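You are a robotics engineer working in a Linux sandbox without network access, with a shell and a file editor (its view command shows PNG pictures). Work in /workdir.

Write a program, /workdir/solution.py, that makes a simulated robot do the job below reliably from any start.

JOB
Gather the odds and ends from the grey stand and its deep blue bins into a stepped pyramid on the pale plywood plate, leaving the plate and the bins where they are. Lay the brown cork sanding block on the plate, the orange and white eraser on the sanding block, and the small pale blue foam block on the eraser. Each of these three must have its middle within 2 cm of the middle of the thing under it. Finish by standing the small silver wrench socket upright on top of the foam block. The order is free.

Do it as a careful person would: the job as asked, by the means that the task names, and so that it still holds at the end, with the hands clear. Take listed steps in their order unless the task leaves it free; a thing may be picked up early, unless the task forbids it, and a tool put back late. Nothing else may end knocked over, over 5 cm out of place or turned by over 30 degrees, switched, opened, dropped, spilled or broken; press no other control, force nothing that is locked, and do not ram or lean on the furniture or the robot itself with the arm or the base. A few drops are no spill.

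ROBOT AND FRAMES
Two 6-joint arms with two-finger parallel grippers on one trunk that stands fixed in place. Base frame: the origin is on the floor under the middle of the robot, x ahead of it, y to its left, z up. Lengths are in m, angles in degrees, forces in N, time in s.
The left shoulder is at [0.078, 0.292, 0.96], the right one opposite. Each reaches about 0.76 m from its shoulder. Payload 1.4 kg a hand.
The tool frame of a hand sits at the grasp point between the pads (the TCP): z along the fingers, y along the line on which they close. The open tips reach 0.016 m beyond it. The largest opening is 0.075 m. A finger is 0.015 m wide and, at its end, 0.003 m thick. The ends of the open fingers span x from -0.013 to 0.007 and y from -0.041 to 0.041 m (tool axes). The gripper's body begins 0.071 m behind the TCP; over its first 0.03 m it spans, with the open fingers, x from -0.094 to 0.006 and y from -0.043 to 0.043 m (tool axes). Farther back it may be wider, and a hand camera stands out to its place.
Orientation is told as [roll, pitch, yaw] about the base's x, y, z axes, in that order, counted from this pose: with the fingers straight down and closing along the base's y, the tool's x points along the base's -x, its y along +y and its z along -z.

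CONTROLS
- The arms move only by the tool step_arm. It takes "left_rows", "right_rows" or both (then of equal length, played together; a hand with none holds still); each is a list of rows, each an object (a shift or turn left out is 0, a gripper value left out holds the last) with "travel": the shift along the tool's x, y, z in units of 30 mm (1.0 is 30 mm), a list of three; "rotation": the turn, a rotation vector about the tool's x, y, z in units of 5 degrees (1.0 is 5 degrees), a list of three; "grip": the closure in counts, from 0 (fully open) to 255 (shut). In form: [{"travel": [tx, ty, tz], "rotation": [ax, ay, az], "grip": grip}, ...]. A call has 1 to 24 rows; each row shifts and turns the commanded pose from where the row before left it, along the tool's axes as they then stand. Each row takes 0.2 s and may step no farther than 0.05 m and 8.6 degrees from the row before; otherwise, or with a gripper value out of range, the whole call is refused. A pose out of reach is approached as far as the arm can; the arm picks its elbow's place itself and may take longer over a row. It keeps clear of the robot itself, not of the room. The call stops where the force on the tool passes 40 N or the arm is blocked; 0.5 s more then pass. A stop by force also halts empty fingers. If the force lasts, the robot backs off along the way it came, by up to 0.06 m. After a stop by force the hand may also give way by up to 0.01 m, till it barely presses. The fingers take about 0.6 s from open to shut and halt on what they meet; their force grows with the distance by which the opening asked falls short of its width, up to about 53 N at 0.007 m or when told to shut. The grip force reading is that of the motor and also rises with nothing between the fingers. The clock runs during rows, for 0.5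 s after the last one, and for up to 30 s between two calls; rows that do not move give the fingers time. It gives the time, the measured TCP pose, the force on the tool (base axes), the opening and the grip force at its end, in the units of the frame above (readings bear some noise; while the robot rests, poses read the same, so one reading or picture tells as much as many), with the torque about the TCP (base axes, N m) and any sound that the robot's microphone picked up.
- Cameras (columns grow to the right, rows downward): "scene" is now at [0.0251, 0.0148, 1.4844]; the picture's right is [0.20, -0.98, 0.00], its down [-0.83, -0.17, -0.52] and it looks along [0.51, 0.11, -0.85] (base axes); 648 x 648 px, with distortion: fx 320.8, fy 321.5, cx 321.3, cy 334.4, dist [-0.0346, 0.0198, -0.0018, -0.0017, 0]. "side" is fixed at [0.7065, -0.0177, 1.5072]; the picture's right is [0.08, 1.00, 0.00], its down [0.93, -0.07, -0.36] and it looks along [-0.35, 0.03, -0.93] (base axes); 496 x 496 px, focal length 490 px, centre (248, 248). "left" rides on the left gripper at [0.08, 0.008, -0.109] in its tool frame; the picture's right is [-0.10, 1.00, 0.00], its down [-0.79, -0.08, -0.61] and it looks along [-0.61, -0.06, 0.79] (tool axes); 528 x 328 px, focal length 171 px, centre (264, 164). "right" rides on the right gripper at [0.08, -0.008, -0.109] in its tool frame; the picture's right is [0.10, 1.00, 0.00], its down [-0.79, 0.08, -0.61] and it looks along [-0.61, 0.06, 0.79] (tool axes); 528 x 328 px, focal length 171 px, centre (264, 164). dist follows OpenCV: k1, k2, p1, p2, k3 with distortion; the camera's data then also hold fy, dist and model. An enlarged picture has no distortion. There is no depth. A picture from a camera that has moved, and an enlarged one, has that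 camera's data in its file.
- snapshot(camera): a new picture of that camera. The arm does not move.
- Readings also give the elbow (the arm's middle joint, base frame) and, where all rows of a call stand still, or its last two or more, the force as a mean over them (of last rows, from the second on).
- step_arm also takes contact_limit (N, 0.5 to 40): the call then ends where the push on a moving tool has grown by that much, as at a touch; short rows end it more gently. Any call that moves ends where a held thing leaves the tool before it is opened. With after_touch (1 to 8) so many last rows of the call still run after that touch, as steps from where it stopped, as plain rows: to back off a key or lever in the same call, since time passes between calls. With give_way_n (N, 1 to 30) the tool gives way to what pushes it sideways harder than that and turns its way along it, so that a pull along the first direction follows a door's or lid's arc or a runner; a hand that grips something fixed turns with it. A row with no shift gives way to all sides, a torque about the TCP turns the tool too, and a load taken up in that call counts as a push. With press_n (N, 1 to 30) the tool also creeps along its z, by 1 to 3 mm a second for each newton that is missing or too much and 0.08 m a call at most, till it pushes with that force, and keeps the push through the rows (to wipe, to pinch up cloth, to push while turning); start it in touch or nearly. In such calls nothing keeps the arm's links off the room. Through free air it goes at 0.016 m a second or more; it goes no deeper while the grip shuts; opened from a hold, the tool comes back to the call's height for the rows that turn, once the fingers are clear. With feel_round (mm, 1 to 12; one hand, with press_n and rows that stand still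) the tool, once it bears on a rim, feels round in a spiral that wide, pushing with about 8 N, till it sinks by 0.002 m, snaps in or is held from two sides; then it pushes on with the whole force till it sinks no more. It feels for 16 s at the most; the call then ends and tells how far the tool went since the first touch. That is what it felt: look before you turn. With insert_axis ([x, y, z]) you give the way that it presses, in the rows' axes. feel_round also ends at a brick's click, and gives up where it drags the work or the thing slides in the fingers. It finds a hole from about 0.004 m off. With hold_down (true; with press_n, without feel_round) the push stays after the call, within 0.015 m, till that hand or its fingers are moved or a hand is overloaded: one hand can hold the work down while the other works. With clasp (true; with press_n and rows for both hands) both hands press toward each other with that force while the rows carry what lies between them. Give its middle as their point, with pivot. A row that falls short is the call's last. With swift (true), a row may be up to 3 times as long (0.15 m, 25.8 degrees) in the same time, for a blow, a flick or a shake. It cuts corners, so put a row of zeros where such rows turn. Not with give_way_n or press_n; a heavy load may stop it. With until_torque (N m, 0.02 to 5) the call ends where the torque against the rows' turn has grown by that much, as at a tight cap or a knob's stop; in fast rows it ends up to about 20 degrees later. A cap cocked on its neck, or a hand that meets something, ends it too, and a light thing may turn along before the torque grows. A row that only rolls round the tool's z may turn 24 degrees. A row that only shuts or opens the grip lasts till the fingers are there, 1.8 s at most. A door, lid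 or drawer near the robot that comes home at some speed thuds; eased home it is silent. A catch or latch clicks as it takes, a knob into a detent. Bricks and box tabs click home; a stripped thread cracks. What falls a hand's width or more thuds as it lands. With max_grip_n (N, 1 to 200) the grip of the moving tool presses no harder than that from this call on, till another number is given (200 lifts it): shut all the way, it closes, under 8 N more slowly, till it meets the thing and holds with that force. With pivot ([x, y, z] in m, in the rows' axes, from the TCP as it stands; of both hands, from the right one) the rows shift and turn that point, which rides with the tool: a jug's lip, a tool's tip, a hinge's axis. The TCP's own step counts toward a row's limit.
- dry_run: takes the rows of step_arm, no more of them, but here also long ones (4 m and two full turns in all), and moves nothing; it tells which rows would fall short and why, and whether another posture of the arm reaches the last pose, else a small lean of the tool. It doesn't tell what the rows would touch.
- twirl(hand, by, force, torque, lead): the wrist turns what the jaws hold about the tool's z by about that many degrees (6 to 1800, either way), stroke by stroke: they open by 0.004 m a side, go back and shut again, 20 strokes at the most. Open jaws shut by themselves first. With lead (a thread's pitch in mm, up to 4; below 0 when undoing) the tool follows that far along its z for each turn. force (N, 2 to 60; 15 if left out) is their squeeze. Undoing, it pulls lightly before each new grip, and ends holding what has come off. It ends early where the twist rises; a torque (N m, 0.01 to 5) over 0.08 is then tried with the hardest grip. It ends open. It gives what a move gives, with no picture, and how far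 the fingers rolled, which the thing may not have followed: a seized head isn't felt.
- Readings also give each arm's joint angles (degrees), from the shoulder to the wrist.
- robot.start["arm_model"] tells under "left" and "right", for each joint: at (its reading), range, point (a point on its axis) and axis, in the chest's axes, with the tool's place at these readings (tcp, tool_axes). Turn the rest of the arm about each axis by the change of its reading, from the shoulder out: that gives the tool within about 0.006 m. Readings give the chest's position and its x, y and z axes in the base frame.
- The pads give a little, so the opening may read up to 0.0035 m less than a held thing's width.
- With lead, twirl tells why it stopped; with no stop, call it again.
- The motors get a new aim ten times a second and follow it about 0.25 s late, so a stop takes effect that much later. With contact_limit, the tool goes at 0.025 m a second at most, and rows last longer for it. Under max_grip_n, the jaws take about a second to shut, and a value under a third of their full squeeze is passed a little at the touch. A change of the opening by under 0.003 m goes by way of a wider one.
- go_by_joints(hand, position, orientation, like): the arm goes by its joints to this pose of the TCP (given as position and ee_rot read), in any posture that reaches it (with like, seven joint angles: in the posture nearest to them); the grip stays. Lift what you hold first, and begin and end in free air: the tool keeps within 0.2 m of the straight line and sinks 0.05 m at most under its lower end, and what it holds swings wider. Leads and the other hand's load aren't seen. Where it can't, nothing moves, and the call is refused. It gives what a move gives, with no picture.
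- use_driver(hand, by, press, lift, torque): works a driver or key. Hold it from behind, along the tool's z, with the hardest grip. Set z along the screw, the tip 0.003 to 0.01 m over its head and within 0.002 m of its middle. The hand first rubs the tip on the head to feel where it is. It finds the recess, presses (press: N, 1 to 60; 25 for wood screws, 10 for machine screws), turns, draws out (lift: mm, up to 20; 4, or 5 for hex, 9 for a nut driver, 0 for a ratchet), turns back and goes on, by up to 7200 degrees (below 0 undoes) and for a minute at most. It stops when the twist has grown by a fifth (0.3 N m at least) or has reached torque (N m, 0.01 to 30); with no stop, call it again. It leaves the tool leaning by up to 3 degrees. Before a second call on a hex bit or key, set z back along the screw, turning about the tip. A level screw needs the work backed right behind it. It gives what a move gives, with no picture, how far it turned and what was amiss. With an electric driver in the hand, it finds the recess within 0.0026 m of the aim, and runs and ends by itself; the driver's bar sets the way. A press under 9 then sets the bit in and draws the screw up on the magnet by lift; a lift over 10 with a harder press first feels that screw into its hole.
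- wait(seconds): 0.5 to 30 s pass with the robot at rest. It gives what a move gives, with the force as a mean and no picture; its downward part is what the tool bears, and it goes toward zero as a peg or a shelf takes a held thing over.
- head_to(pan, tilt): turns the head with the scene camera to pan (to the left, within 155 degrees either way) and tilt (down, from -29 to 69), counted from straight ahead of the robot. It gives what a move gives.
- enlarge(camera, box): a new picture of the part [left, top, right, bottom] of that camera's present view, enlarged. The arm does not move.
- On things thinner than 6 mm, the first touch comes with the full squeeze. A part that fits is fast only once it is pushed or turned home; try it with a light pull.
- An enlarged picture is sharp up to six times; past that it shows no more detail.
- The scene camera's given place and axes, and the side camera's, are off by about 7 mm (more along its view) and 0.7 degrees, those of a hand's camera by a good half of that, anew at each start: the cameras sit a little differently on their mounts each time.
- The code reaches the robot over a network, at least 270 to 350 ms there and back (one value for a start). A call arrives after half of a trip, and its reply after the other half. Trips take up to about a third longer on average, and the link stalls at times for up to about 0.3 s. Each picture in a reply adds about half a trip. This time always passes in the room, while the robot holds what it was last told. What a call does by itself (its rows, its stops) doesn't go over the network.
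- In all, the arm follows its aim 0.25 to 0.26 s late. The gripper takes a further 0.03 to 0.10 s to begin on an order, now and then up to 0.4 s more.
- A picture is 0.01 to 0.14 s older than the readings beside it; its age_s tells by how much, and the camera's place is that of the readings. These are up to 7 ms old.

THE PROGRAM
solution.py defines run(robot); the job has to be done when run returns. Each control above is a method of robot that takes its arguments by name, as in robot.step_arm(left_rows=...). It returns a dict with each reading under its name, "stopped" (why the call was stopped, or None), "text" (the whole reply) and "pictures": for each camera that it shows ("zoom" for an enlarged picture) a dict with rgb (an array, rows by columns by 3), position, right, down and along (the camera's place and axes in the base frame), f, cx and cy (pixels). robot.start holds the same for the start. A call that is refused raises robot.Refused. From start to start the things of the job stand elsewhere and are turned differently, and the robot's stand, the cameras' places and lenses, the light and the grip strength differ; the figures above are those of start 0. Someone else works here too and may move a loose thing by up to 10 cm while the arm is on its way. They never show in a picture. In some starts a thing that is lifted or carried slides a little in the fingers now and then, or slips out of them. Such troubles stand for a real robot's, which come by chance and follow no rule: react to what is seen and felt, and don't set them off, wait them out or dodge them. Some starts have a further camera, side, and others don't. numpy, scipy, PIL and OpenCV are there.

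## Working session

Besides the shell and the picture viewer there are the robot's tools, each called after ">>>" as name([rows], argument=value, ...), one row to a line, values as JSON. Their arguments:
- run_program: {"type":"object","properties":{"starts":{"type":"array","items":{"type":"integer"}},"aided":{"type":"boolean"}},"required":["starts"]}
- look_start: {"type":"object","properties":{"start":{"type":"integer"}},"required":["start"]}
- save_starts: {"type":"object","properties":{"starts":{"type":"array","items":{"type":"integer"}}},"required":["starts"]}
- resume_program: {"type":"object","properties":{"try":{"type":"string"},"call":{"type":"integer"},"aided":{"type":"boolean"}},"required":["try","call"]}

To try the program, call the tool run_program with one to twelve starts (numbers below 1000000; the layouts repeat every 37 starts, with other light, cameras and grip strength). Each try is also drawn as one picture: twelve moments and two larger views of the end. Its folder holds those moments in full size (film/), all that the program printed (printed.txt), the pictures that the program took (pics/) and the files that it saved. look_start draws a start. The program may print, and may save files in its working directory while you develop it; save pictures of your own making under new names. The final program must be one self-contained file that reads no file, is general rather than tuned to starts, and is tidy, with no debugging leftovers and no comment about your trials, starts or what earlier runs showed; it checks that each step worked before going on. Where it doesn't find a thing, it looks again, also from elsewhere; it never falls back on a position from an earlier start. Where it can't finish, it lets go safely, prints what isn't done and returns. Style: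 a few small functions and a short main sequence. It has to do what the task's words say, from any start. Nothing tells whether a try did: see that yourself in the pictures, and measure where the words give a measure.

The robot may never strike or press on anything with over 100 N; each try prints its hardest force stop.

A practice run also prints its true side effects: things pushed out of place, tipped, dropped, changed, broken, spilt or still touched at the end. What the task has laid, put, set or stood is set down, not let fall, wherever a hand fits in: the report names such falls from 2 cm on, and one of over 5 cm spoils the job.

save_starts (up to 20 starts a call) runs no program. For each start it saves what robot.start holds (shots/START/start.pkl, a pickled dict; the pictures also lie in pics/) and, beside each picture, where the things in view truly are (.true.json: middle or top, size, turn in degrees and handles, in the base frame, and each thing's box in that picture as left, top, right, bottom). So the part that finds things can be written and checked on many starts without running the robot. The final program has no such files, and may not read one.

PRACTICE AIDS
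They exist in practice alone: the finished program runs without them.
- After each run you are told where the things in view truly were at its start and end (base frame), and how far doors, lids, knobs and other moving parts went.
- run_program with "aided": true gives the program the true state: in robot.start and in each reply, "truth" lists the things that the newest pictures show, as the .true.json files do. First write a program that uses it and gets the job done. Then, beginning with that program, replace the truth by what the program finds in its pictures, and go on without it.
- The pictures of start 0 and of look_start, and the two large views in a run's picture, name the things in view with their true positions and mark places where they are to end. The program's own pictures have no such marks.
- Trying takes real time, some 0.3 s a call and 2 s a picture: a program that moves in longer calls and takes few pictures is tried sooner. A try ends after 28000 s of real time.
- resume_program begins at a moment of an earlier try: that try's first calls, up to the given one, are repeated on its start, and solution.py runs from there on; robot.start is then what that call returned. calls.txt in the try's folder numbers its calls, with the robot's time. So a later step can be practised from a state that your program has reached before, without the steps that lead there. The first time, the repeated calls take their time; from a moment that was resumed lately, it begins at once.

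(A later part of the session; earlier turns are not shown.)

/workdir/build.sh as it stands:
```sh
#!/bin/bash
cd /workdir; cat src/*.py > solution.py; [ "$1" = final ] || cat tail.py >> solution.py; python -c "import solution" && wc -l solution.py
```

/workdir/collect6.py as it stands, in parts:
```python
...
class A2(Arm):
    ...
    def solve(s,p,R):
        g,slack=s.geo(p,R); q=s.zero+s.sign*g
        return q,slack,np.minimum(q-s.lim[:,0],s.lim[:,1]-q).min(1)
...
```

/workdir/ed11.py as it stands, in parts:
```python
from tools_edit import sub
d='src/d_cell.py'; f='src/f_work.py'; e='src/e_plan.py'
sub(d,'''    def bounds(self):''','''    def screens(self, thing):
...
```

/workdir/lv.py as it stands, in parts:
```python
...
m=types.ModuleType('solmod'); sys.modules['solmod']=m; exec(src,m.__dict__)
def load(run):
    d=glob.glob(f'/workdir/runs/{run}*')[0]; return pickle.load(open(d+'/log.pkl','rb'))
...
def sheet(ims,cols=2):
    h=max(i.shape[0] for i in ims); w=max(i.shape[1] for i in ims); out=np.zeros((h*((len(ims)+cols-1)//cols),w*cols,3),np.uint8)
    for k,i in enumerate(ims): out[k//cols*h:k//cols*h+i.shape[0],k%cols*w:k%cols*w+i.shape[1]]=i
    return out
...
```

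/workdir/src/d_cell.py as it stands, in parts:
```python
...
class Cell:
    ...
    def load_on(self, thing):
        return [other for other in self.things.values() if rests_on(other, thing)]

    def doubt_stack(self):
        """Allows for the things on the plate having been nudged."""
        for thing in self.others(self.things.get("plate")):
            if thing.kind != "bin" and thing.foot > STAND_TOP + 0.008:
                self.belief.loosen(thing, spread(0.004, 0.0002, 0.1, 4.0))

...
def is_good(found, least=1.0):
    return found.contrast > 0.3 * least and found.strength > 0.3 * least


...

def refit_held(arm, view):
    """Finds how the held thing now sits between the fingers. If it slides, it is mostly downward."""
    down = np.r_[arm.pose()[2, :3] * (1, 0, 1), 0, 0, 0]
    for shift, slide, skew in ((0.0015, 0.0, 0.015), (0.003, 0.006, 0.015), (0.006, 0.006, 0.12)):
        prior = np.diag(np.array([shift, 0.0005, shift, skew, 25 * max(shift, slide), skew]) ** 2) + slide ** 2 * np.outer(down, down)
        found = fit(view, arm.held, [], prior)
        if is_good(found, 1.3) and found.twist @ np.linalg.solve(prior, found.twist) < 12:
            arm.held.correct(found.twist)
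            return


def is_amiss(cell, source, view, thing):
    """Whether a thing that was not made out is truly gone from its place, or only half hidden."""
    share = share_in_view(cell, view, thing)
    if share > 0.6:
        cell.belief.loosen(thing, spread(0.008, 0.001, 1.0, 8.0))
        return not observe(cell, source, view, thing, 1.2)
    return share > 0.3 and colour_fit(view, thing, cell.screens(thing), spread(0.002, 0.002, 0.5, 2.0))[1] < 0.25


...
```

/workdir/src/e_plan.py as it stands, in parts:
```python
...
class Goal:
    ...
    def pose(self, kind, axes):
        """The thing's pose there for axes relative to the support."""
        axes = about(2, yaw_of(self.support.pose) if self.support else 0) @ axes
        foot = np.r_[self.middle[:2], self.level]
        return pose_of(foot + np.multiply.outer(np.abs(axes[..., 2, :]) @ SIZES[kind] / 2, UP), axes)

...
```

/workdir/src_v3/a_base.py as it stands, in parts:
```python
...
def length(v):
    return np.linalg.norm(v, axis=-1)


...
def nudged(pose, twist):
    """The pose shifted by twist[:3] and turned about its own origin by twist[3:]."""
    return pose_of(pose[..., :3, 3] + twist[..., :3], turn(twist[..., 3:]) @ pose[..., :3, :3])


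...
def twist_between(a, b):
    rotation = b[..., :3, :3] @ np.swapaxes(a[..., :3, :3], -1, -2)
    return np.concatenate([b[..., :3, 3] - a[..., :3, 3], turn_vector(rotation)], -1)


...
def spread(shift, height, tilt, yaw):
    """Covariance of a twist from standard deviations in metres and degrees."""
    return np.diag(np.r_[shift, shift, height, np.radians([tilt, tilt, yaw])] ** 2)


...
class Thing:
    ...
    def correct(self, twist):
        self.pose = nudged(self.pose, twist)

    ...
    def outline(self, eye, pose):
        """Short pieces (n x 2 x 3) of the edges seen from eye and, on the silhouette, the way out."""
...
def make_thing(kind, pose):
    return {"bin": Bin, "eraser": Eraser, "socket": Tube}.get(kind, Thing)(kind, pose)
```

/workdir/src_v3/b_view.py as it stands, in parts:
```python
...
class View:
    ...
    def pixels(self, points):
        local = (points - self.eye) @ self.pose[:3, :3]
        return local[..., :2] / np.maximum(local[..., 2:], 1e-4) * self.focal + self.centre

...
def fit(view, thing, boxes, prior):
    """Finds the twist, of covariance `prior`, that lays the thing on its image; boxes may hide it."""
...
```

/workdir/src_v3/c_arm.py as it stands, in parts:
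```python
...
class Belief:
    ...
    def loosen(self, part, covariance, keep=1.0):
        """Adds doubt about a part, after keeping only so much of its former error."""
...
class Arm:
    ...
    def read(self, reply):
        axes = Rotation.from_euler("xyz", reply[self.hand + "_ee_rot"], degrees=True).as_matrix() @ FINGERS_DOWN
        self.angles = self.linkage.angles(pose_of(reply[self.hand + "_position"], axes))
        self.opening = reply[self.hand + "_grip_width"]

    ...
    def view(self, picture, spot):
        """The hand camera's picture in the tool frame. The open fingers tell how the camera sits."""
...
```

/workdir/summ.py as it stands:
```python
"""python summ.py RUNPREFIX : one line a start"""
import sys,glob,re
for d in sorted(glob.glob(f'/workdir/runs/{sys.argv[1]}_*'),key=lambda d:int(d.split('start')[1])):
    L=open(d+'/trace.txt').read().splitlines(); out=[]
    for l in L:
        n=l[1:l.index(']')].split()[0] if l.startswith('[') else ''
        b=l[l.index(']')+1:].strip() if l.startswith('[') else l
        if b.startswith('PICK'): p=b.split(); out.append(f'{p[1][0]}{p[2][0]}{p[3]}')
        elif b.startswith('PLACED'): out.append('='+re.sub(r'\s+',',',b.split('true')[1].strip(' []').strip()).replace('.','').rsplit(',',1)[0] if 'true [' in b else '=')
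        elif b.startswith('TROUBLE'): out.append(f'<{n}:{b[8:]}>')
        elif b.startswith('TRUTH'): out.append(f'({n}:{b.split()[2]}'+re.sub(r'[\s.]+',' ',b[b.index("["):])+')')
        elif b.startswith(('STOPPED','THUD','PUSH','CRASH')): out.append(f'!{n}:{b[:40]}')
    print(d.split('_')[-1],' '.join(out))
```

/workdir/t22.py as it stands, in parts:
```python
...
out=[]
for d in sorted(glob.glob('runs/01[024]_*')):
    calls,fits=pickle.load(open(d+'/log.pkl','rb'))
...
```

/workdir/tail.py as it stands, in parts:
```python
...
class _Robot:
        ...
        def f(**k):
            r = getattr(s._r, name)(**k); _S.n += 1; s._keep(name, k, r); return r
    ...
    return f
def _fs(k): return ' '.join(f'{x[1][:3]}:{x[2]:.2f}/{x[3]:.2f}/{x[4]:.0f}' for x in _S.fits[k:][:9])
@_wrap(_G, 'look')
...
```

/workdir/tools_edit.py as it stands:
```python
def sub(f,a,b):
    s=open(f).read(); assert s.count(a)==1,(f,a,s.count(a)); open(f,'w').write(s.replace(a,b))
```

View /tmp/lv.png

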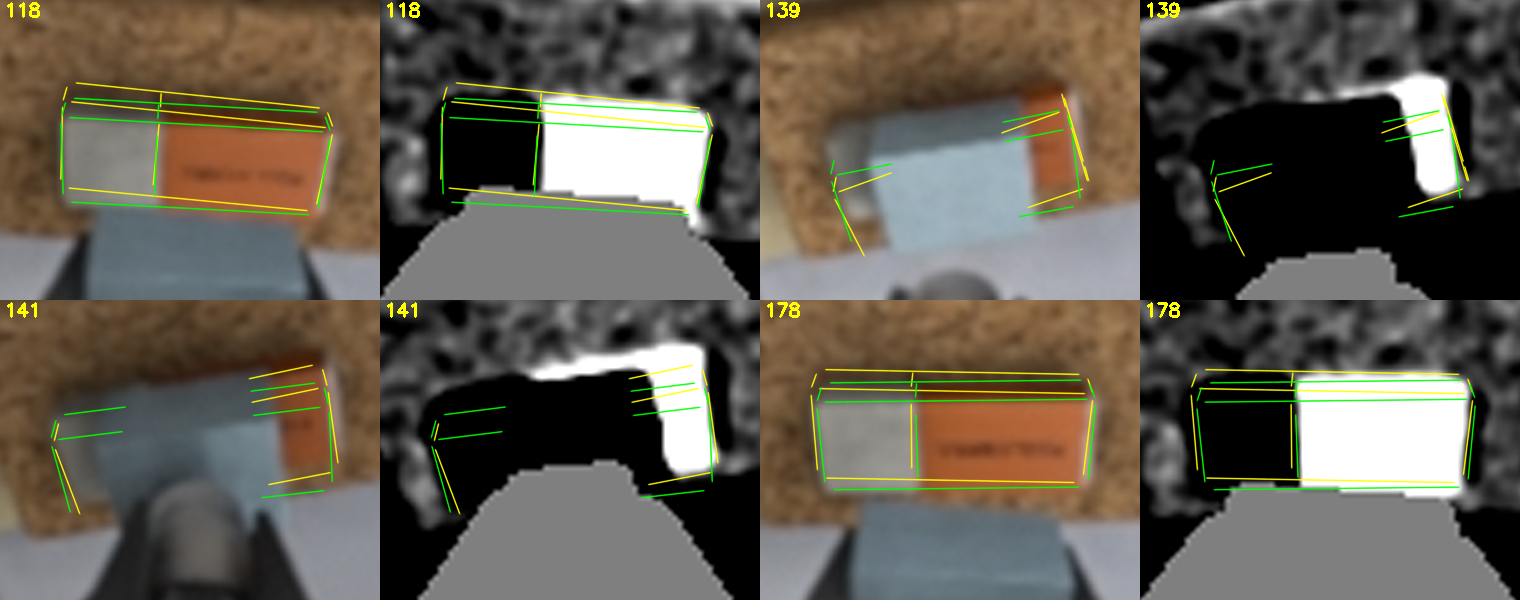

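```bash
cd /workdir && cat > ed12.py <<'EOF'
from tools_edit import sub
d='src/d_cell.py'
sub(d,'''        """Allows for the things on the plate having been nudged."""''','''        """Allows for the things on the plate having been nudged, the uppermost most of all."""''')
sub(d,'self.belief.loosen(thing, spread(0.004, 0.0002, 0.1, 4.0))','self.belief.loosen(thing, spread(0.004, 0.0002, 0.1, 4.0) * (0.08 if self.load_on(thing) else 1))')
EOF
python ed12.py && ./build.sh && python t23.py socket foam eraser block
```

```text
1875 solution.py
socket fitted 35 of 35 change median [0.2 0.  0.5] abs p90 [1.9 0.7 1.9] max [2.8 2.  2.5] | slide left median [2.5 3.2 5.5] p90 [4.7 4.9 9.7] max [ 7.2  8.1 20.1]
foam fitted 42 of 42 change median [-0.1 -0.1  0.4] abs p90 [2.2 1.5 1.4] max [ 6.   5.3 11.4] | slide left median [2.1 3.  6.9] p90 [3.5 4.5 9.4] max [ 5.3 10.9 16.9]
eraser fitted 43 of 43 change median [0.6 0.8 1. ] abs p90 [2.5 1.7 2.2] max [ 5.   3.2 11. ] | slide left median [3.2 2.1 8. ] p90 [ 5.4  4.5 10.2] max [ 8.  11.3 32.7]
block fitted 108 of 108 change median [-0.  0.  0.] abs p90 [1.9 1.9 1.3] max [5.5 3.5 5.8] | slide left median [1.7 1.7 3.4] p90 [7.8 4.9 9.4] max [13.6  9.2 18.1]
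ok
```

```bash
cd /workdir && sed -i 's#runs/01\[024\]_\*#runs/01[0247]_*#' t22.py && python t22.py && cat > t30.py <<'EOF'
# refit variants on realistic slides
import sys,pickle
from lv import *
np.set_printoptions(precision=1,suppress=True,linewidth=200)
out=pickle.load(open('/tmp/held.pkl','rb'))
def old(arm, view):
    for slide, skew in ((0.0015, 0.015), (0.006, 0.015), (0.006, 0.12)):
        prior = np.diag(np.array([slide, 0.0005, slide, skew, 25 * slide, skew]) ** 2)
        found = m.fit(view, arm.held, [], prior)
        if m.is_good(found, 1.3) and found.twist @ np.linalg.solve(prior, found.twist) < 12:
            arm.held.correct(found.twist); return
def hyp(arm, view, bonus=0.06):
    down=np.r_[-arm.pose()[2,:3]*(1,0,1),0,0,0]; P=arm.held.pose; best=(0,P)
    prior = np.diag(np.array([.0015, 0.0005, .0015, .015, .04, .015]) ** 2)
    for k,t in enumerate([np.zeros(6)]+[.0066*down+np.r_[0,0,0,0,s*.157,0] for s in (1,-1,0)]):
        arm.held.pose=m.nudged(P,t); f=m.fit(view,arm.held,[],prior)
        sc=f.strength+.3*min(f.contrast,1)+bonus*(k==0)
        if m.is_good(f,1.3) and sc>best[0]: best=(sc,m.nudged(arm.held.pose,f.twist))
    arm.held.pose=best[1]
V={'old':old,'new':m.refit_held,'hyp':hyp}
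for kind in sys.argv[1:]:
  res={v:[] for v in V}; same={v:[] for v in V}; rng=np.random.default_rng(1)
  for d,n,k,arm,p,spot,tr in [o for o in out if o[2]==kind][:50]:
    p={**p,'rgb':cv2.imdecode(p['rgb'],1)}; v=arm.view(p,spot); P=arm.held.pose.copy(); arm.held=m.make_thing(k,P.copy())
    m.refit_held(arm,v); Q=arm.held.pose.copy(); up=np.r_[arm.pose()[2,:3]*(1,0,1),0,0,0]; s=rng.choice([-1,1]); noise=np.r_[rng.normal()*.001,0,rng.normal()*.001,0,0,0]
    for name,fn in V.items():
        for R,t in ((same,noise),(res,noise+.0066*up+np.r_[0,0,0,0,s*.157,0])):
            arm.held.pose=m.nudged(Q,t); fn(arm,v); e=m.twist_between(Q,arm.held.pose); w=arm.pose()[:3,:3]@e[:3]
            R[name].append([m.length(w[:2])*1000,abs(w[2])*1000,abs(np.degrees(e[4]))])
  for name in V:
    print(kind,name,*[f"{lab} med{np.median(R[name],0)} p90{np.percentile(R[name],90,0)} max{np.max(R[name],0)}" for lab,R in (('| still',same),('| slid',res))])
EOF
python t30.py socket foam eraser block
```

```text
321
ok
socket old | still med[0.3 0.5 0.2] p90[0.9 1.1 0.9] max[2.3 2.  4.4] | slid med[2.3 3.7 6. ] p90[ 3.6  5.2 12.3] max[ 6.   6.7 22. ]
socket new | still med[0.3 0.5 0.2] p90[0.9 1.1 0.9] max[2.3 2.  4.4] | slid med[2.1 3.8 6. ] p90[ 3.5  5.2 12.3] max[ 4.8  7.1 21.2]
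socket hyp | still med[0.3 0.5 0.2] p90[1.  1.1 1.2] max[4.2 3.6 8.2] | slid med[1.3 1.2 3.7] p90[3.6 5.3 6.9] max[ 4.8  6.5 14.4]
foam old | still med[0.3 0.4 0.3] p90[0.8 0.7 0.6] max[1.7 1.7 1.5] | slid med[2.5 3.8 9. ] p90[ 3.6  6.6 10.6] max[ 9.8  8.  15.6]
foam new | still med[0.3 0.4 0.3] p90[0.8 0.7 0.6] max[1.7 1.7 1.5] | slid med[2.5 3.7 8.5] p90[ 3.4  5.7 10.2] max[ 5.5  7.8 10.7]
foam hyp | still med[0.3 0.3 0.3] p90[0.8 0.7 0.7] max[1.7 1.7 1.6] | slid med[0.5 0.5 0.5] p90[3.1 4.5 8.9] max[ 3.5  6.5 10.6]
eraser old | still med[0.4 0.4 0.5] p90[0.9 1.1 0.8] max[1.1 1.8 3. ] | slid med[1.3 5.3 9.4] p90[ 2.5  6.5 11.6] max[ 3.9  7.9 17. ]
eraser new | still med[0.4 0.4 0.5] p90[0.9 1.1 0.8] max[1.1 1.8 3. ] | slid med[0.8 5.  9.4] p90[ 1.9  6.2 11.5] max[ 3.9  7.3 12.8]
eraser hyp | still med[0.4 0.3 0.5] p90[0.9 1.1 0.9] max[1.1 1.8 3.2] | slid med[0.5 0.5 0.7] p90[1.1 4.  6.6] max[ 3.2  6.4 18.1]
block old | still med[0.5 0.1 0.1] p90[1.1 0.5 0.3] max[2.7 1.4 0.9] | slid med[1.  0.4 0.4] p90[3.7 7.  9.1] max[ 9.  12.9 14.4]
block new | still med[0.5 0.1 0.1] p90[1.1 0.5 0.3] max[2.7 1.4 0.9] | slid med[0.9 0.3 0.5] p90[3.3 6.3 8.9] max[ 9.1 13.  14.4]
block hyp | still med[0.4 0.1 0.1] p90[1.1 0.5 0.3] max[2.7 3.4 3.1] | slid med[0.6 0.3 0.1] p90[1.4 0.8 0.7] max[ 2.7 12.8 14.3]
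```

```bash
cd /workdir && cat > t31.py <<'EOF'
import sys,pickle
from lv import *
np.set_printoptions(precision=1,suppress=True,linewidth=200)
out=pickle.load(open('/tmp/held.pkl','rb'))
def mk(starts,bonus,wc,sd=.0015):
  def hyp(arm, view):
    down=np.r_[-arm.pose()[2,:3]*(1,0,1),0,0,0]; P=arm.held.pose; best=(0,P)
    prior = np.diag(np.array([sd, 0.0005, sd, .015, 25*sd, .015]) ** 2)
    for k,(dz,r) in enumerate([(0,0)]+starts):
        arm.held.pose=m.nudged(P,dz*down+np.r_[0,0,0,0,np.radians(r),0]); f=m.fit(view,arm.held,[],prior)
        sc=f.strength+wc*min(f.contrast,1)+bonus*(k==0)
        if m.is_good(f,1.3) and sc>best[0]: best=(sc,m.nudged(arm.held.pose,f.twist))
    arm.held.pose=best[1]
  return hyp
A=[(.006,-9),(.006,0),(.006,9)]
V={'new':m.refit_held,'A.06':mk(A,.06,.3),'A.03':mk(A,.03,.3),'A.04w.1':mk(A,.04,.1),'A.06w.6':mk(A,.06,.6)}
for kind in sys.argv[1:]:
  res={v:[] for v in V}; same={v:[] for v in V}; rng=np.random.default_rng(1)
  for d,n,k,arm,p,spot,tr in [o for o in out if o[2]==kind][:60]:
    p={**p,'rgb':cv2.imdecode(p['rgb'],1)}; v=arm.view(p,spot); P=arm.held.pose.copy(); arm.held=m.make_thing(k,P.copy())
    m.refit_held(arm,v); Q=arm.held.pose.copy(); up=np.r_[arm.pose()[2,:3]*(1,0,1),0,0,0]; s=rng.choice([-1,1])*rng.uniform(.07,.2); noise=np.r_[rng.normal()*.001,0,rng.normal()*.001,0,0,0]; dz=rng.uniform(.004,.008)
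    for name,fn in V.items():
        for R,t in ((same,noise),(res,noise+dz*up+np.r_[0,0,0,0,s,0])):
            arm.held.pose=m.nudged(Q,t); fn(arm,v); e=m.twist_between(Q,arm.held.pose); w=arm.pose()[:3,:3]@e[:3]
            R[name].append([m.length(w[:2])*1000,abs(w[2])*1000,abs(np.degrees(e[4]))])
  for name in V:
    print(kind,f'{name:8}',*[f"{lab} med{np.median(R[name],0)} p90{np.percentile(R[name],90,0)} max{np.max(R[name],0)}" for lab,R in (('| still',same),('| slid',res))])
EOF
(python t31.py socket foam > o1.txt &  python t31.py eraser block > o2.txt; wait); cat o1.txt o2.txt
```

```text
socket new      | still med[0.3 0.4 0.2] p90[0.9 1.2 0.9] max[8.1 6.3 7.6] | slid med[1.6 2.7 3.6] p90[3.5 5.5 9. ] max[ 4.1 10.1 21.3]
socket A.06     | still med[0.3 0.4 0.2] p90[0.9 1.3 0.9] max[3.5 5.5 3.7] | slid med[0.8 1.3 1.7] p90[3.2 4.5 6.3] max[ 4.9  6.4 12.2]
socket A.03     | still med[0.4 0.5 0.3] p90[2.3 2.6 1.2] max[3.5 5.5 9.3] | slid med[0.6 0.9 1.3] p90[2.8 4.3 6.3] max[ 4.   6.4 12.2]
socket A.04w.1  | still med[0.4 0.5 0.3] p90[1.8 2.2 1.1] max[3.5 5.5 3.7] | slid med[0.6 0.9 1.4] p90[3.1 4.3 6. ] max[ 4.9  6.4 12.2]
socket A.06w.6  | still med[0.4 0.4 0.2] p90[0.9 1.4 1. ] max[3.5 5.5 9.3] | slid med[1.1 1.4 1.7] p90[3.  4.5 6.7] max[ 4.   6.4 12.2]
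foam new      | still med[0.4 0.4 0.3] p90[1.1 1.  0.7] max[1.5 1.5 1.5] | slid med[1.6 3.1 5.8] p90[ 3.1  4.9 10.5] max[ 4.4  6.4 18.4]
foam A.06     | still med[0.4 0.4 0.3] p90[1.1 1.2 0.7] max[1.5 5.9 8.3] | slid med[0.7 1.  2.6] p90[2.8 4.3 7.8] max[ 4.4  5.6 17.5]
foam A.03     | still med[0.4 0.4 0.3] p90[1.1 1.2 0.7] max[1.5 5.9 8.3] | slid med[0.6 0.9 1.6] p90[2.4 3.9 5.6] max[ 4.4  5.6 17.5]
foam A.04w.1  | still med[0.4 0.4 0.3] p90[1.1 1.2 0.7] max[1.5 5.9 8.3] | slid med[0.6 0.9 1.6] p90[2.4 4.1 5.7] max[ 4.4  5.6 17.5]
foam A.06w.6  | still med[0.4 0.4 0.3] p90[1.1 1.2 0.7] max[1.5 5.9 8.3] | slid med[0.6 1.  2.3] p90[2.8 4.1 7.7] max[ 4.4  5.6 17.5]
eraser new      | still med[0.4 0.4 0.4] p90[1.1 1.1 1. ] max[2.8 2.  3.7] | slid med[1.2 4.4 8. ] p90[ 2.5  6.4 11.9] max[ 4.3  8.5 24.2]
eraser A.06     | still med[0.4 0.4 0.4] p90[1.3 1.1 1.1] max[1.8 5.4 6.3] | slid med[0.9 1.1 1.2] p90[2.6 4.1 6.4] max[ 4.3  6.2 20.2]
eraser A.03     | still med[0.4 0.4 0.4] p90[1.3 1.1 1.1] max[1.8 5.4 6.3] | slid med[0.6 0.8 1. ] p90[2.6 3.3 5.8] max[ 4.3  4.5 20.2]
eraser A.04w.1  | still med[0.4 0.4 0.4] p90[1.3 1.1 1.1] max[1.8 5.4 6.3] | slid med[0.9 1.  1.1] p90[2.6 3.6 5.8] max[ 4.3  4.5 20.2]
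eraser A.06w.6  | still med[0.4 0.4 0.4] p90[1.1 1.1 1.1] max[1.8 5.4 6.8] | slid med[0.9 1.1 1.2] p90[2.6 4.1 6.4] max[ 4.3  6.2 20.2]
block new      | still med[0.4 0.1 0.1] p90[1.3 0.3 0.3] max[2.4 1.4 1.6] | slid med[0.9 0.3 0.2] p90[2.2 5.7 7.3] max[ 5.2 13.  14.4]
block A.06     | still med[0.4 0.1 0.1] p90[1.3 0.3 0.3] max[2.4 1.4 1.6] | slid med[0.6 0.3 0.2] p90[1.6 1.4 1.2] max[ 2.4 11.6 13.8]
block A.03     | still med[0.4 0.1 0.1] p90[1.3 0.4 0.3] max[2.4 6.2 7.3] | slid med[0.6 0.2 0.2] p90[1.6 1.4 1.2] max[ 2.4 11.6 13.8]
block A.04w.1  | still med[0.4 0.1 0.1] p90[1.3 0.3 0.3] max[2.4 6.2 7.3] | slid med[0.6 0.3 0.2] p90[1.6 1.4 1.2] max[ 1.9 11.6 13.8]
block A.06w.6  | still med[0.4 0.1 0.1] p90[1.3 0.3 0.3] max[2.4 6.2 7.3] | slid med[0.6 0.2 0.2] p90[1.6 1.4 1.2] max[ 2.4 11.6 13.8]
```

```bash
cd /workdir && python - <<'EOF'
s=open('src/d_cell.py').read()
a=s.index('def refit_held'); b=s.index('def is_amiss')
s=s[:a]+'''def refit_held(arm, view):
    """Finds how the held thing now sits between the fingers: as before, slid down and swung, or askew."""
    down, fits = -arm.pose()[2, :3] * (1, 0, 1), []
    for slide, swing, play, skew, bonus in ((0, 0, 0.0015, 0.015, 0.06), (0.006, -0.16, 0.0015, 0.015, 0),
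                                            (0.006, 0, 0.0015, 0.015, 0), (0.006, 0.16, 0.0015, 0.015, 0),
                                            (0.003, 0, 0.006, 0.12, -0.15)):
        thing = make_thing(arm.held.kind, nudged(arm.held.pose, np.r_[slide * down, 0, swing, 0]))
        found = fit(view, thing, [], np.diag(np.array([play, 0.0005, play, skew, 25 * play, skew]) ** 2))
        if is_good(found, 1.3):
            fits.append((found.strength + 0.3 * min(found.contrast, 1) + bonus, nudged(thing.pose, found.twist)))
    if fits:
        arm.held.pose = max(fits, key=lambda item: item[0])[1]


'''+s[b:]
open('src/d_cell.py','w').write(s)
t=open('t31.py').read().replace("V={'new':m.refit_held,'A.06':mk(A,.06,.3),'A.03':mk(A,.03,.3),'A.04w.1':mk(A,.04,.1),'A.06w.6':mk(A,.06,.6)}","V={'new':m.refit_held}")
open('t31.py','w').write(t)
EOF
sed -i 's/for x in _S.fits\[k:\]\[:9\])/for x in _S.fits[k:][:13])/' tail.py
./build.sh && (python t31.py socket foam > o1.txt &  python t31.py eraser block > o2.txt; wait); cat o1.txt o2.txt
```

```text
1878 solution.py
socket new      | still med[0.3 0.4 0.2] p90[0.9 1.3 0.8] max[7.6 5.9 9.4] | slid med[0.8 1.4 1.6] p90[3.  4.4 5.9] max[ 4.   5.6 12.2]
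foam new      | still med[0.4 0.5 0.3] p90[1.2 1.2 0.7] max[3.5 4.2 8.7] | slid med[0.7 1.  2.4] p90[2.8 4.4 8.5] max[ 4.4  6.7 17.6]
eraser new      | still med[0.4 0.4 0.4] p90[1.1 1.1 1. ] max[2.1 3.  1.3] | slid med[0.9 1.2 1.3] p90[2.8 4.2 8.2] max[ 4.   6.2 20.3]
block new      | still med[0.4 0.1 0.1] p90[1.3 0.3 0.3] max[3.2 1.8 1.6] | slid med[0.6 0.3 0.2] p90[1.5 1.1 1.1] max[ 2.4 11.6 13.8]
```

```bash
cd /workdir && cat > t32.py <<'EOF'
import sys,pickle
from lv import *
np.set_printoptions(precision=1,suppress=True,linewidth=200)
out=pickle.load(open('/tmp/held.pkl','rb')); old=m.fit; ims=[]
for kind in sys.argv[1:]:
  for d,n,k,arm,p,spot,tr in [o for o in out if o[2]==kind]:
    p={**p,'rgb':cv2.imdecode(p['rgb'],1)}; v=arm.view(p,spot); P=arm.held.pose.copy(); arm.held=m.make_thing(k,P.copy()); F=[]
    def f(*a): r=old(*a); F.append(r); return r
    m.fit=f; m.refit_held(arm,v); m.fit=old; Q=arm.held.pose; e=m.twist_between(P,Q); w=arm.pose()[:3,:3]@e[:3]
    if m.length(w)>.004:
        print(kind,d,n,w*1000,f'{np.degrees(e[4]):.0f}',' '.join(f'{r.contrast:.2f}/{r.strength:.2f}' for r in F))
        im=p['rgb'][...,::-1].copy(); K=4; im=cv2.resize(im,None,fx=K,fy=K,interpolation=cv2.INTER_CUBIC)
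        for X,c in ((P,(0,255,255)),(Q,(0,255,0))):
            for e in v.pixels(arm.held.outline(v.eye,X)[0]): cv2.polylines(im,[np.int32(((e+.5)*K-.5)*16)],False,c,1,cv2.LINE_AA,4)
        c=np.int32(v.pixels(arm.held.middle)*K); im=im[c[1]-150:c[1]+150,c[0]-150:c[0]+150]; cv2.putText(im,f'{d} {n}',(2,12),0,.45,(0,255,255)); ims.append(im)
cv2.imwrite('/tmp/lv.png',sheet(ims,5)); print('ok')
EOF
python t32.py socket foam eraser
```

```text
socket 010_start3 90 [ 2.1  0.3 -4.8] -9 0.84/0.46 0.86/0.60 0.79/0.56 0.51/0.62 1.00/0.59
socket 017_start20 96 [ 3.7 -0.2  4.2] 1 0.96/0.52 0.86/0.33 0.66/0.56 0.48/0.29 0.91/0.48
foam 012_start6 165 [-2.2  1.3  7.1] -2 0.87/0.43 0.82/0.30 0.86/0.43 0.87/0.25 0.96/0.62
foam 012_start7 84 [3.3 3.5 5.8] 1 0.99/0.60 0.47/0.14 0.48/0.22 0.83/0.05 1.00/0.61
foam 014_start17 68 [ 0.9 -2.8  4.7] 1 1.00/0.66 1.00/0.17 1.00/0.16 0.99/0.13 1.00/0.66
foam 014_start22 103 [6.1 4.1 5.7] 5 1.00/0.38 0.99/0.30 0.99/0.38 1.00/0.45 1.00/0.62
foam 014_start22 106 [-3.  -2.  -2.2] -0 0.90/0.39 0.84/0.60 0.88/0.64 0.97/0.52 0.97/0.52
foam 017_start11 203 [-0.4  0.3 -6. ] 11 0.80/0.25 0.81/0.22 0.82/0.20 0.89/0.47 0.90/0.59
foam 017_start11 205 [ 1.5 -1.  -5.2] 9 0.90/0.58 0.83/0.21 0.89/0.56 0.90/0.67 0.99/0.58
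foam 017_start11 223 [-0.2  1.  -5.7] 9 1.00/0.54 0.99/0.49 1.00/0.48 1.00/0.60 1.00/0.57
foam 017_start25 72 [ 3.6 -5.   6.1] 1 0.98/0.11 0.90/0.34 0.95/0.00 0.56/0.22 1.00/0.64
eraser 010_start0 69 [ 2.4 -0.1 -3.6] 0 0.97/0.19 0.88/0.44 0.97/0.68 0.97/0.38 0.99/0.56
eraser 010_start0 71 [ 2.4 -0.2 -3.6] 0 0.95/0.24 0.85/0.56 0.95/0.69 0.95/0.41 0.98/0.39
eraser 014_start16 50 [-2.6 -1.7 -3. ] 0 0.99/0.66 0.94/0.45 0.99/0.66 0.99/0.26 1.00/0.66
eraser 014_start16 54 [-2.7 -1.7 -2.8] 0 0.97/0.63 0.90/0.48 0.97/0.63 1.00/0.34 1.00/0.41
eraser 014_start22 79 [ 0.1 -0.2 -4.9] 6 0.98/0.49 0.96/0.42 0.99/0.68 0.99/0.69 0.99/0.69
eraser 017_start20 51 [-0.2  0.9 -6.2] 6 0.98/0.49 0.91/0.49 0.97/0.67 0.99/0.67 1.00/0.37
eraser 017_start20 55 [ 0.1 -0.6 -4.5] 7 0.95/0.49 0.90/0.26 0.96/0.67 0.99/0.67 1.00/0.31
ok
```

View /tmp/lv.png

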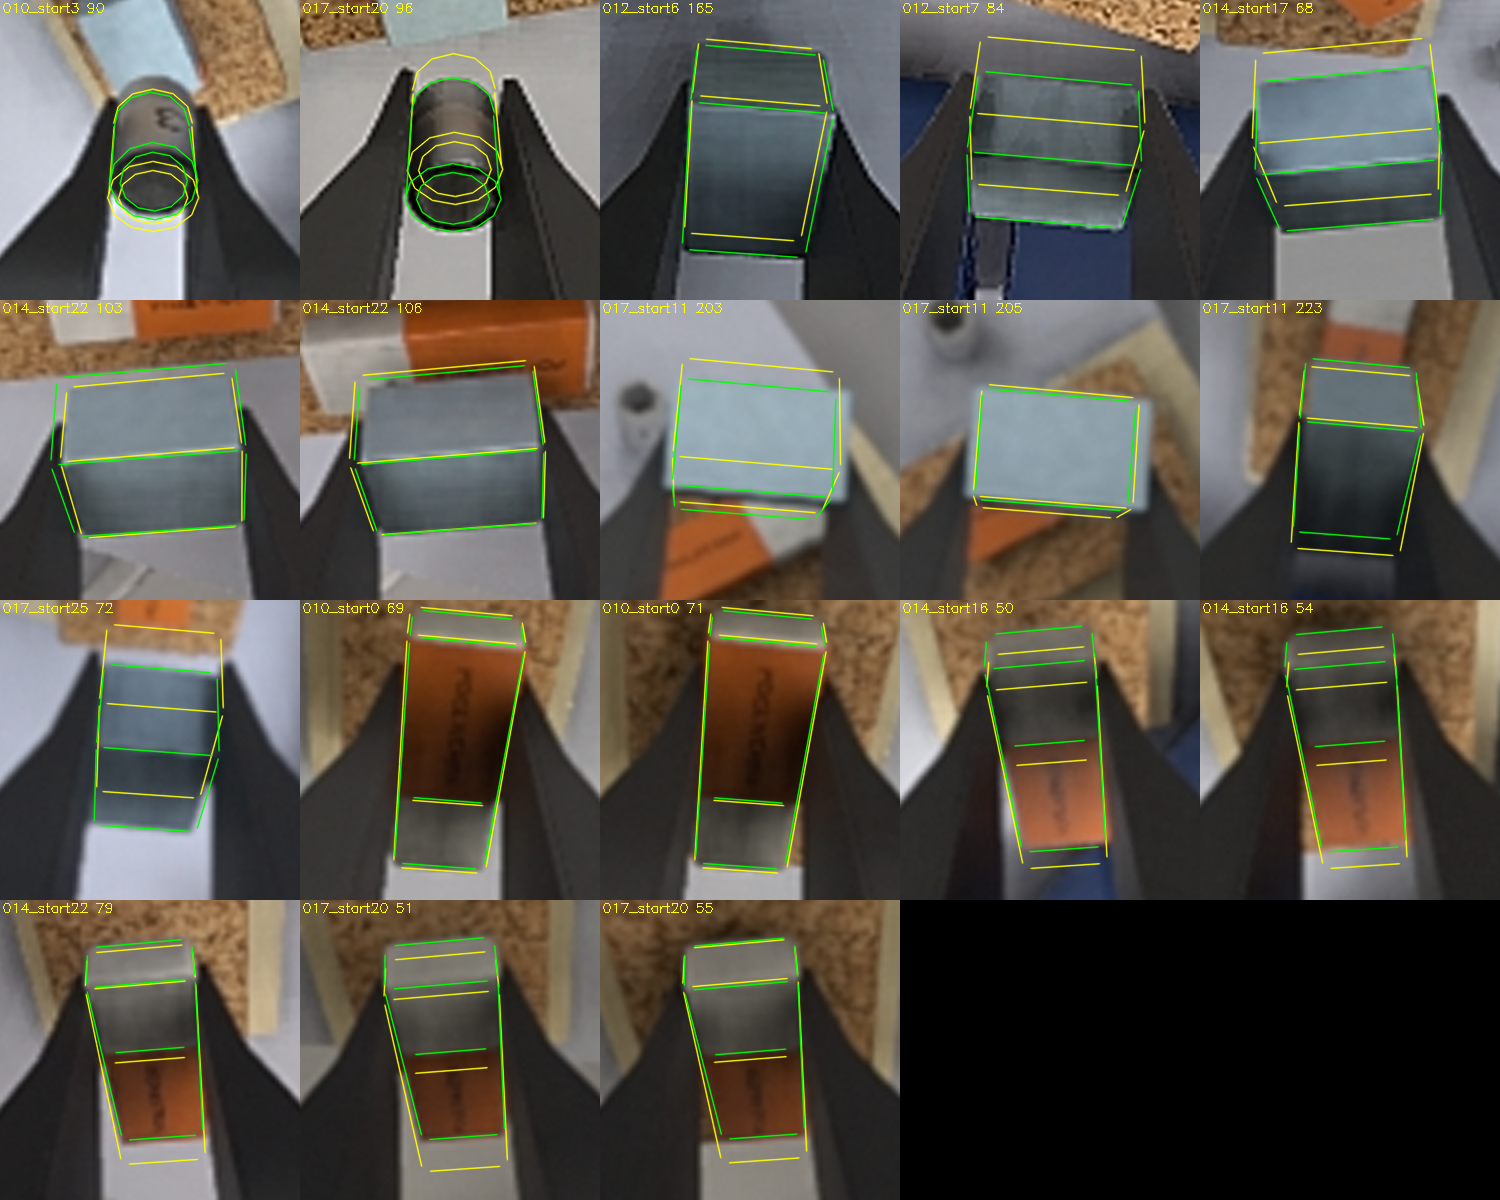

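>>> run_program(starts=[11,20,30,31,32,33], aided=true)

```text
start 11: the program ran to its end; ended at 614 s after 74 calls; force stops 0; side effects: sander tipped; sander was dropped, not set down; picture: runs/020_start11/film.png
truly, at the start (base frame, m): sanding block middle [0.674, -0.02, 0.615], turned 180.0 degrees; plywood hatch blank middle [0.471, -0.115, 0.606], turned -86.0 degrees; eraser middle [0.437, 0.152, 0.61], turned 180.0 degrees; foam offcut middle [0.607, 0.132, 0.615], turned 180.0 degrees; wrench socket middle [0.394, -0.185, 0.614], turned -35.0 degrees; tubing bin middle [0.437, 0.152, 0.662], turned 180.0 degrees; spares bin middle [0.607, 0.152, 0.662], turned 180.0 degrees; maroon dust sheet middle [0.347, 0.501, 0.67], its own corners [[0.671, 0.532, 0.372], [0.042, 0.516, 0.382], [0.008, 0.474, 0.484], [0.666, 0.474, 0.492]], 7% lying open
truly, at the end (base frame, m): sanding block middle [0.484, 0.146, 0.643], turned 90.0 degrees; plywood hatch blank middle [0.471, -0.115, 0.606], turned -86.0 degrees; eraser middle [0.436, 0.15, 0.61], turned 178.0 degrees; foam offcut middle [0.607, 0.132, 0.615], turned 180.0 degrees; wrench socket middle [0.394, -0.185, 0.614], turned -35.0 degrees
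the block is not between the fingers
the block is not where it was
no hand can take the block where it belongs
no hand can take the block where it belongs
no hand can take the block where it belongs
no hand can take the block where it belongs
no hand can take the block where it belongs
no hand can take the block where it belongs
no hand can take the block where it belongs
no hand can take the block where it belongs
no hand can take the block where it belongs
no hand can take the block where it belongs
no hand can take the block where it belongs
no hand can take the block where it belongs
no hand can take the block where it belongs
no hand can take the block where it belongs
no hand can take the block where it belongs
no hand can take the block where it belongs
no hand can take the block where it belongs
no hand can take the block where it belongs
Not stacked: block, eraser, foam, socket

start 20: the program ran to its end; ended at 249 s after 137 calls; force stops 0; side effects: none; picture: runs/020_start20/film.png
truly, at the start (base frame, m): sanding block middle [0.702, 0.077, 0.615], turned 180.0 degrees; plywood hatch blank middle [0.409, -0.107, 0.606], turned 103.0 degrees; eraser middle [0.337, 0.247, 0.61], turned 180.0 degrees; foam offcut middle [0.507, 0.227, 0.615], turned 180.0 degrees; wrench socket middle [0.52, -0.131, 0.614], turned 25.0 degrees; tubing bin middle [0.337, 0.247, 0.662], turned 180.0 degrees; spares bin middle [0.507, 0.247, 0.662], turned 180.0 degrees; maroon dust sheet middle [0.247, 0.501, 0.67], its own corners [[0.571, 0.532, 0.372], [-0.058, 0.516, 0.382], [-0.092, 0.474, 0.484], [0.566, 0.474, 0.492]], 7% lying open
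truly, at the end (base frame, m): sanding block middle [0.41, -0.11, 0.627], turned 103.0 degrees; plywood hatch blank middle [0.409, -0.107, 0.606], turned 103.0 degrees; eraser middle [0.411, -0.112, 0.648], turned 102.0 degrees; foam offcut middle [0.411, -0.112, 0.664], turned -166.0 degrees; wrench socket middle [0.411, -0.11, 0.689], turned 27.0 degrees; tubing bin middle [0.337, 0.247, 0.662], turned 180.0 degrees
the foam is not where it was
the foam is not where it was
The stack stands.

start 30: the program ran to its end; ended at 211 s after 115 calls; force stops 0; side effects: none; picture: runs/020_start30/film.png
truly, at the start (base frame, m): sanding block middle [0.679, 0.043, 0.615], turned 180.0 degrees; plywood hatch blank middle [0.487, 0.057, 0.606], turned -67.0 degrees; eraser middle [0.387, 0.29, 0.61], turned 180.0 degrees; foam offcut middle [0.557, 0.27, 0.615], turned 180.0 degrees; wrench socket middle [0.449, -0.183, 0.614], turned 58.0 degrees; tubing bin middle [0.387, 0.29, 0.662], turned 180.0 degrees; spares bin middle [0.557, 0.29, 0.662], turned 180.0 degrees; maroon dust sheet middle [0.297, 0.501, 0.67], its own corners [[0.621, 0.532, 0.372], [-0.008, 0.516, 0.382], [-0.042, 0.474, 0.484], [0.616, 0.474, 0.492]], 7% lying open
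truly, at the end (base frame, m): sanding block middle [0.486, 0.058, 0.627], turned 158.0 degrees; plywood hatch blank middle [0.487, 0.057, 0.606], turned -67.0 degrees; eraser middle [0.488, 0.056, 0.648], turned 158.0 degrees; foam offcut middle [0.489, 0.054, 0.664], turned 158.0 degrees; wrench socket middle [0.487, 0.052, 0.689], turned 85.0 degrees; tubing bin middle [0.387, 0.29, 0.662], turned 180.0 degrees
The stack stands.

start 31: the program crashed; ended at 225 s after 110 calls; force stops 0; side effects: socket is still touched; picture: runs/020_start31/film.png
truly, at the start (base frame, m): sanding block middle [0.654, 0.053, 0.615], turned -180.0 degrees; plywood hatch blank middle [0.434, 0.038, 0.606], turned -141.0 degrees; eraser middle [0.387, 0.27, 0.61], turned -180.0 degrees; foam offcut middle [0.557, 0.25, 0.615], turned -180.0 degrees; wrench socket middle [0.576, -0.048, 0.614], turned 142.0 degrees; tubing bin middle [0.387, 0.27, 0.662], turned -180.0 degrees; spares bin middle [0.557, 0.27, 0.662], turned -180.0 degrees; maroon dust sheet middle [0.296, 0.501, 0.67], its own corners [[0.621, 0.533, 0.372], [-0.008, 0.516, 0.382], [-0.043, 0.474, 0.484], [0.615, 0.474, 0.492]], 7% lying open; blue parts bin middle [0.786, 0.275, 0.637], turned -169.0 degrees; spanner middle [0.788, 0.26, 0.608], turned -92.0 degrees
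truly, at the end (base frame, m): sanding block middle [0.437, 0.037, 0.627], turned -141.0 degrees; plywood hatch blank middle [0.434, 0.038, 0.606], turned -142.0 degrees; eraser middle [0.436, 0.034, 0.648], turned -140.0 degrees; foam offcut middle [0.438, 0.033, 0.665], turned 40.0 degrees; wrench socket middle [0.642, -0.093, 0.626], turned 136.0 degrees; spares bin middle [0.557, 0.27, 0.662], turned 180.0 degrees; spanner middle [0.788, 0.26, 0.608], turned -92.0 degrees; blue parts bin middle [0.786, 0.275, 0.637], turned -169.0 degrees; tubing bin middle [0.387, 0.27, 0.662], turned -180.0 degrees
the socket is not where it was
Traceback (most recent call last):
  File "solution.py", line 1876, in run
    try: _run(_Robot(robot))
         ~~~~^^^^^^^^^^^^^^^
  File "solution.py", line 1755, in run
    move_next(cell)
    ~~~~~~~~~^^^^^^
  File "solution.py", line 1700, in move_next
    arm = pick(cell, thing, plan)
  File "solution.py", line 1549, in pick
    back_off(cell, arm, 0.03)
    ~~~~~~~~^^^^^^^^^^^^^^^^^
  File "solution.py", line 1446, in back_off
    arm.follow(arm.angles_for(path[1:]), 0.015)
    ~~~~~~~~~~^^^^^^^^^^^^^^^^^^^^^^^^^^^^^^^^^
  File "solution.py", line 1807, in <lambda>
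    new = lambda *a, **k: w(old, *a, **k)
                          ~^^^^^^^^^^^^^^
  File "solution.py", line 1838, in _
    try: old(arm, path, pace, free)
         ~~~^^^^^^^^^^^^^^^^^^^^^^^
  File "solution.py", line 809, in follow
    self.snags += [goal] * (not self.held or self.grips_load())
                  ~~~~~~~^~~~~~~~~~~~~~~~~~~~~~~~~~~~~~~~~~~~~~
TypeError: can't multiply sequence by non-int of type 'numpy.bool'

start 32: the program ran to its end; ended at 215 s after 123 calls; force stops 0; side effects: none; picture: runs/020_start32/film.png
truly, at the start (base frame, m): sanding block middle [0.614, -0.124, 0.615], turned 180.0 degrees; plywood hatch blank middle [0.427, -0.133, 0.606], turned 33.0 degrees; eraser middle [0.387, 0.101, 0.61], turned 180.0 degrees; foam offcut middle [0.557, 0.081, 0.615], turned 180.0 degrees; wrench socket middle [0.581, -0.215, 0.614], turned 31.0 degrees; tubing bin middle [0.387, 0.101, 0.662], turned 180.0 degrees; spares bin middle [0.557, 0.101, 0.662], turned 180.0 degrees; maroon dust sheet middle [0.296, 0.452, 0.67], its own corners [[0.617, 0.487, 0.37], [-0.012, 0.471, 0.391], [-0.035, 0.444, 0.469], [0.619, 0.422, 0.493]], 8% lying open
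truly, at the end (base frame, m): sanding block middle [0.432, -0.131, 0.627], turned -147.0 degrees; plywood hatch blank middle [0.427, -0.133, 0.606], turned 33.0 degrees; eraser middle [0.435, -0.132, 0.648], turned -148.0 degrees; foam offcut middle [0.436, -0.133, 0.664], turned -133.0 degrees; wrench socket middle [0.435, -0.133, 0.689], turned 33.0 degrees
the foam is not where it was
The stack stands.

start 33: the program ran to its end; ended at 216 s after 119 calls; force stops 0; side effects: none; picture: runs/020_start33/film.png
truly, at the start (base frame, m): sanding block middle [0.567, -0.101, 0.615], turned 180.0 degrees; plywood hatch blank middle [0.332, -0.064, 0.606], turned 157.0 degrees; eraser middle [0.337, 0.155, 0.61], turned 180.0 degrees; foam offcut middle [0.507, 0.135, 0.615], turned 180.0 degrees; wrench socket middle [0.505, -0.183, 0.614], turned -150.0 degrees; tubing bin middle [0.337, 0.155, 0.662], turned 180.0 degrees; spares bin middle [0.507, 0.155, 0.662], turned 180.0 degrees; maroon dust sheet middle [0.247, 0.501, 0.67], its own corners [[0.571, 0.532, 0.372], [-0.058, 0.516, 0.382], [-0.092, 0.474, 0.484], [0.566, 0.474, 0.492]], 7% lying open; blue parts bin middle [0.736, 0.16, 0.637], turned -169.0 degrees
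truly, at the end (base frame, m): sanding block middle [0.332, -0.064, 0.627], turned 157.0 degrees; plywood hatch blank middle [0.332, -0.064, 0.606], turned 157.0 degrees; eraser middle [0.336, -0.066, 0.648], turned 156.0 degrees; foam offcut middle [0.337, -0.068, 0.664], turned 154.0 degrees; wrench socket middle [0.334, -0.068, 0.689], turned -149.0 degrees
The stack stands.
```

```bash
cd /workdir && python summ.py 020 && head -40 runs/020_start11/trace.txt | cut -c1-200
```

```text
start11 br4.7 (20:block[3 1 1 ] tilt 1) <24:the block is not between the fingers> (25:block[-123 -177 391 ] tilt 11) (32:block[ 49 394 -294 ] tilt 45) br1.3 (34:block[ 78 45 -125 ] tilt 108) (34:eraser[-1 -2 0 ] tilt 0) <36:the block is not where it was> <39:no hand can take the block where it belongs> <41:no hand can take the block where it belongs> <43:no hand can take the block where it belongs> <45:no hand can take the block where it belongs> <47:no hand can take the block where it belongs> <49:no hand can take the block where it belongs> <51:no hand can take the block where it belongs> <53:no hand can take the block where it belongs> <55:no hand can take the block where it belongs> <57:no hand can take the block where it belongs> <59:no hand can take the block where it belongs> <61:no hand can take the block where it belongs> <63:no hand can take the block where it belongs> <65:no hand can take the block where it belongs> <67:no hand can take the block where it belongs> <69:no hand can take the block where it belongs> <71:no hand can take the block where it belongs> <73:no hand can take the block where it belongs>
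start20 bl1.9 =1,-3 el0.6 (40:eraser[0 2 0 ] tilt 0) =1,-1 fl0.7 (57:foam[ 2 96 0 ] tilt 0) <58:the foam is not where it was> fl4.5 (75:foam[2 0 0 ] tilt 0) <90:the foam is not where it was> fr4.6 =0,0 sr0.0 (125:socket[3 1 0 ] tilt 1) =0,2
start30 bl2.4 =-1,1 el0.5 =1,-2 fl0.5 =1,-3 sr0.7 =-2,-2
start31 bl1.2 =3,-1 el0.6 (56:eraser[ 0 -2 0 ] tilt 0) =-1,-3 fl0.5 =2,-1 sr0.9 (97:socket[ 58 -29 0 ] tilt 0) (98:socket[18 -9 0 ] tilt 0) <98:the socket is not where it was> sr2.5 (109:socket[ 0 -3 0 ] tilt 0) !110:CRASH Traceback (most recent call last):
start32 br0.5 =5,2 er0.5 =1,0 fl1.1 (67:foam[-3 90 0 ] tilt 0) <68:the foam is not where it was> fl1.4 (83:foam[-1 -2 2 ] tilt 0) (94:eraser[ 1 -2 0 ] tilt 0) =0,0 sr0.3 (111:socket[-3 -2 0 ] tilt 0) =-1,0
start33 br0.2 =0,1 el0.7 =4,-2 fl0.5 (80:foam[2 0 0 ] tilt 0) =1,-2 sr0.0 =-3,0
[  1   3.4]     move l 308 miss [-1.4 -2.5  1. ]
[  2   6.3]     move r 234 miss [-2.4 -1.4  2.1]
[  3   6.3]   head True bin:0.76/0.68/5 [445.9 141.4 662.5] 
[  3   6.3]   head True bin:0.89/0.75/2 [611.4 137.2 662.5] 
[  3   6.3]   head True pla:0.97/0.69/3 [ 470.8 -126.9  606. ] [ -0.2 -11.9   0. ]
[  3   6.3]   head True blo:0.99/0.72/0 [677.2 -32.  615. ] [  3.2 -12.   -0. ]
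[  4   6.3]   head True era:0.99/0.76/0 [440.4 141.9 610. ] [  3.4 -10.1  -0. ]
[  5   6.3]   head True foa:1.00/0.63/0 [611.1 119.5 615. ] [  4.1 -12.5  -0. ]
[  6   6.3]   head True soc:0.90/0.56/0 [ 396.7 -197.6  614. ] [  2.7 -12.6  -0. ]
[  6   6.3]   head True sta:0.65/0.71/0 [637.4 107.1 600. ] 
[  6   6.3] PICK block right 4.7 y8 p45 r12 to plate
[  7  24.0]     move r 515 miss [-3.1  0.  -4.5]
[  8  24.0]   look r z0.754 jump [ 0.1 13.4  7.5]  blo:0.99/0.68/6 bin:0.84/0.67/5
[  9  28.2]     move r 22 miss [-0.8 -0.7 -2.2]
[ 10  28.2]   look r z0.732 jump [-2.   0.9 -1.1]  blo:1.00/0.68/2 bin:0.81/0.65/2
[ 11  32.2]     move r 11 miss [2.3 0.6 2.3]
[ 12  32.2]   look r z0.731 jump [ 0.9 -2.2 -0.2]  blo:0.99/0.68/4 bin:0.83/0.67/0
[ 12  32.2]  plan 4.4 w75 y7 p45 r12 [-17.7  -1.2  13.7]
[ 13  34.5]     move r 43 miss [-2.2  0.5 -0.3]
[ 14  34.5]   look r z0.688 jump [ 0.5  1.5 -0.1]  blo:0.99/0.64/2 bin:0.45/0.39/1
[ 15  36.4]     move r 3 miss [1.2 1.6 1.4]
[ 16  38.0]     move r 30 miss [0.9 1.2 1.2]
[ 17  38.0]   look r z0.661 jump [-0.3  0.7 -0.2]  blo:0.98/0.65/0 bin:0.41/0.36/1
[ 18  40.7]     move r 33 miss [ 1.7 -0.1  1. ]
[ 19  40.7]   look r z0.630 jump [-0.5  0.8  0.7]  blo:0.87/0.69/1 bin:0.39/0.33/0
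[ 20  43.3]    TRUTH moved block [3. 1. 1.] tilt 1
[ 20  43.3]     grip 0.0000 -> 0.0653 
[ 21  45.6]     move r 75 miss [ -8.6  -4.3 -16.9]
[ 21  45.6] PLACE block
[ 22  49.3]     move r 205 miss [2.7 0.4 1. ]
[ 23  49.3]   look r z0.687 jump [-1.4  1.7 -1.7] held [-4.1  6.5] -1.0 blo:0.78/0.29/2 blo:0.69/0.20/4 blo:0.80/0.43/6 blo:0.68/0.35/3 blo:0.93/0.62/5 pla:1.00/0.58/0 soc:0.91/0.54/2 bin:0.90/0.68/2
[ 24  51.7]     move r 6 miss [ 3.  -0.1 -1.4]
[ 24  51.7] TROUBLE the block is not between the fingers
[ 25  56.2]    TRUTH moved block [-123. -177.  391.] tilt 11
[ 25  56.2]     move r 447 miss [-2.7 -0.6  1.4]
[ 26  56.2] INSPECT [440.3 147.1 662.5] ['block']
[ 27  60.7]     move l 345 miss [-1.4  0.1 -4.6]
[ 28  60.7]   look l z0.789 jump [ 3.7 -2.  -1.4]  era:1.00/0.80/1 pla:1.00/0.59/1 bin:0.73/0.69/5 bin:0.92/0.62/2
[ 28  60.7]   locate block False blo:0.00/0.00/0
[ 28  60.7] INSPECT [607.9 146.8 662.6] ['block']
```

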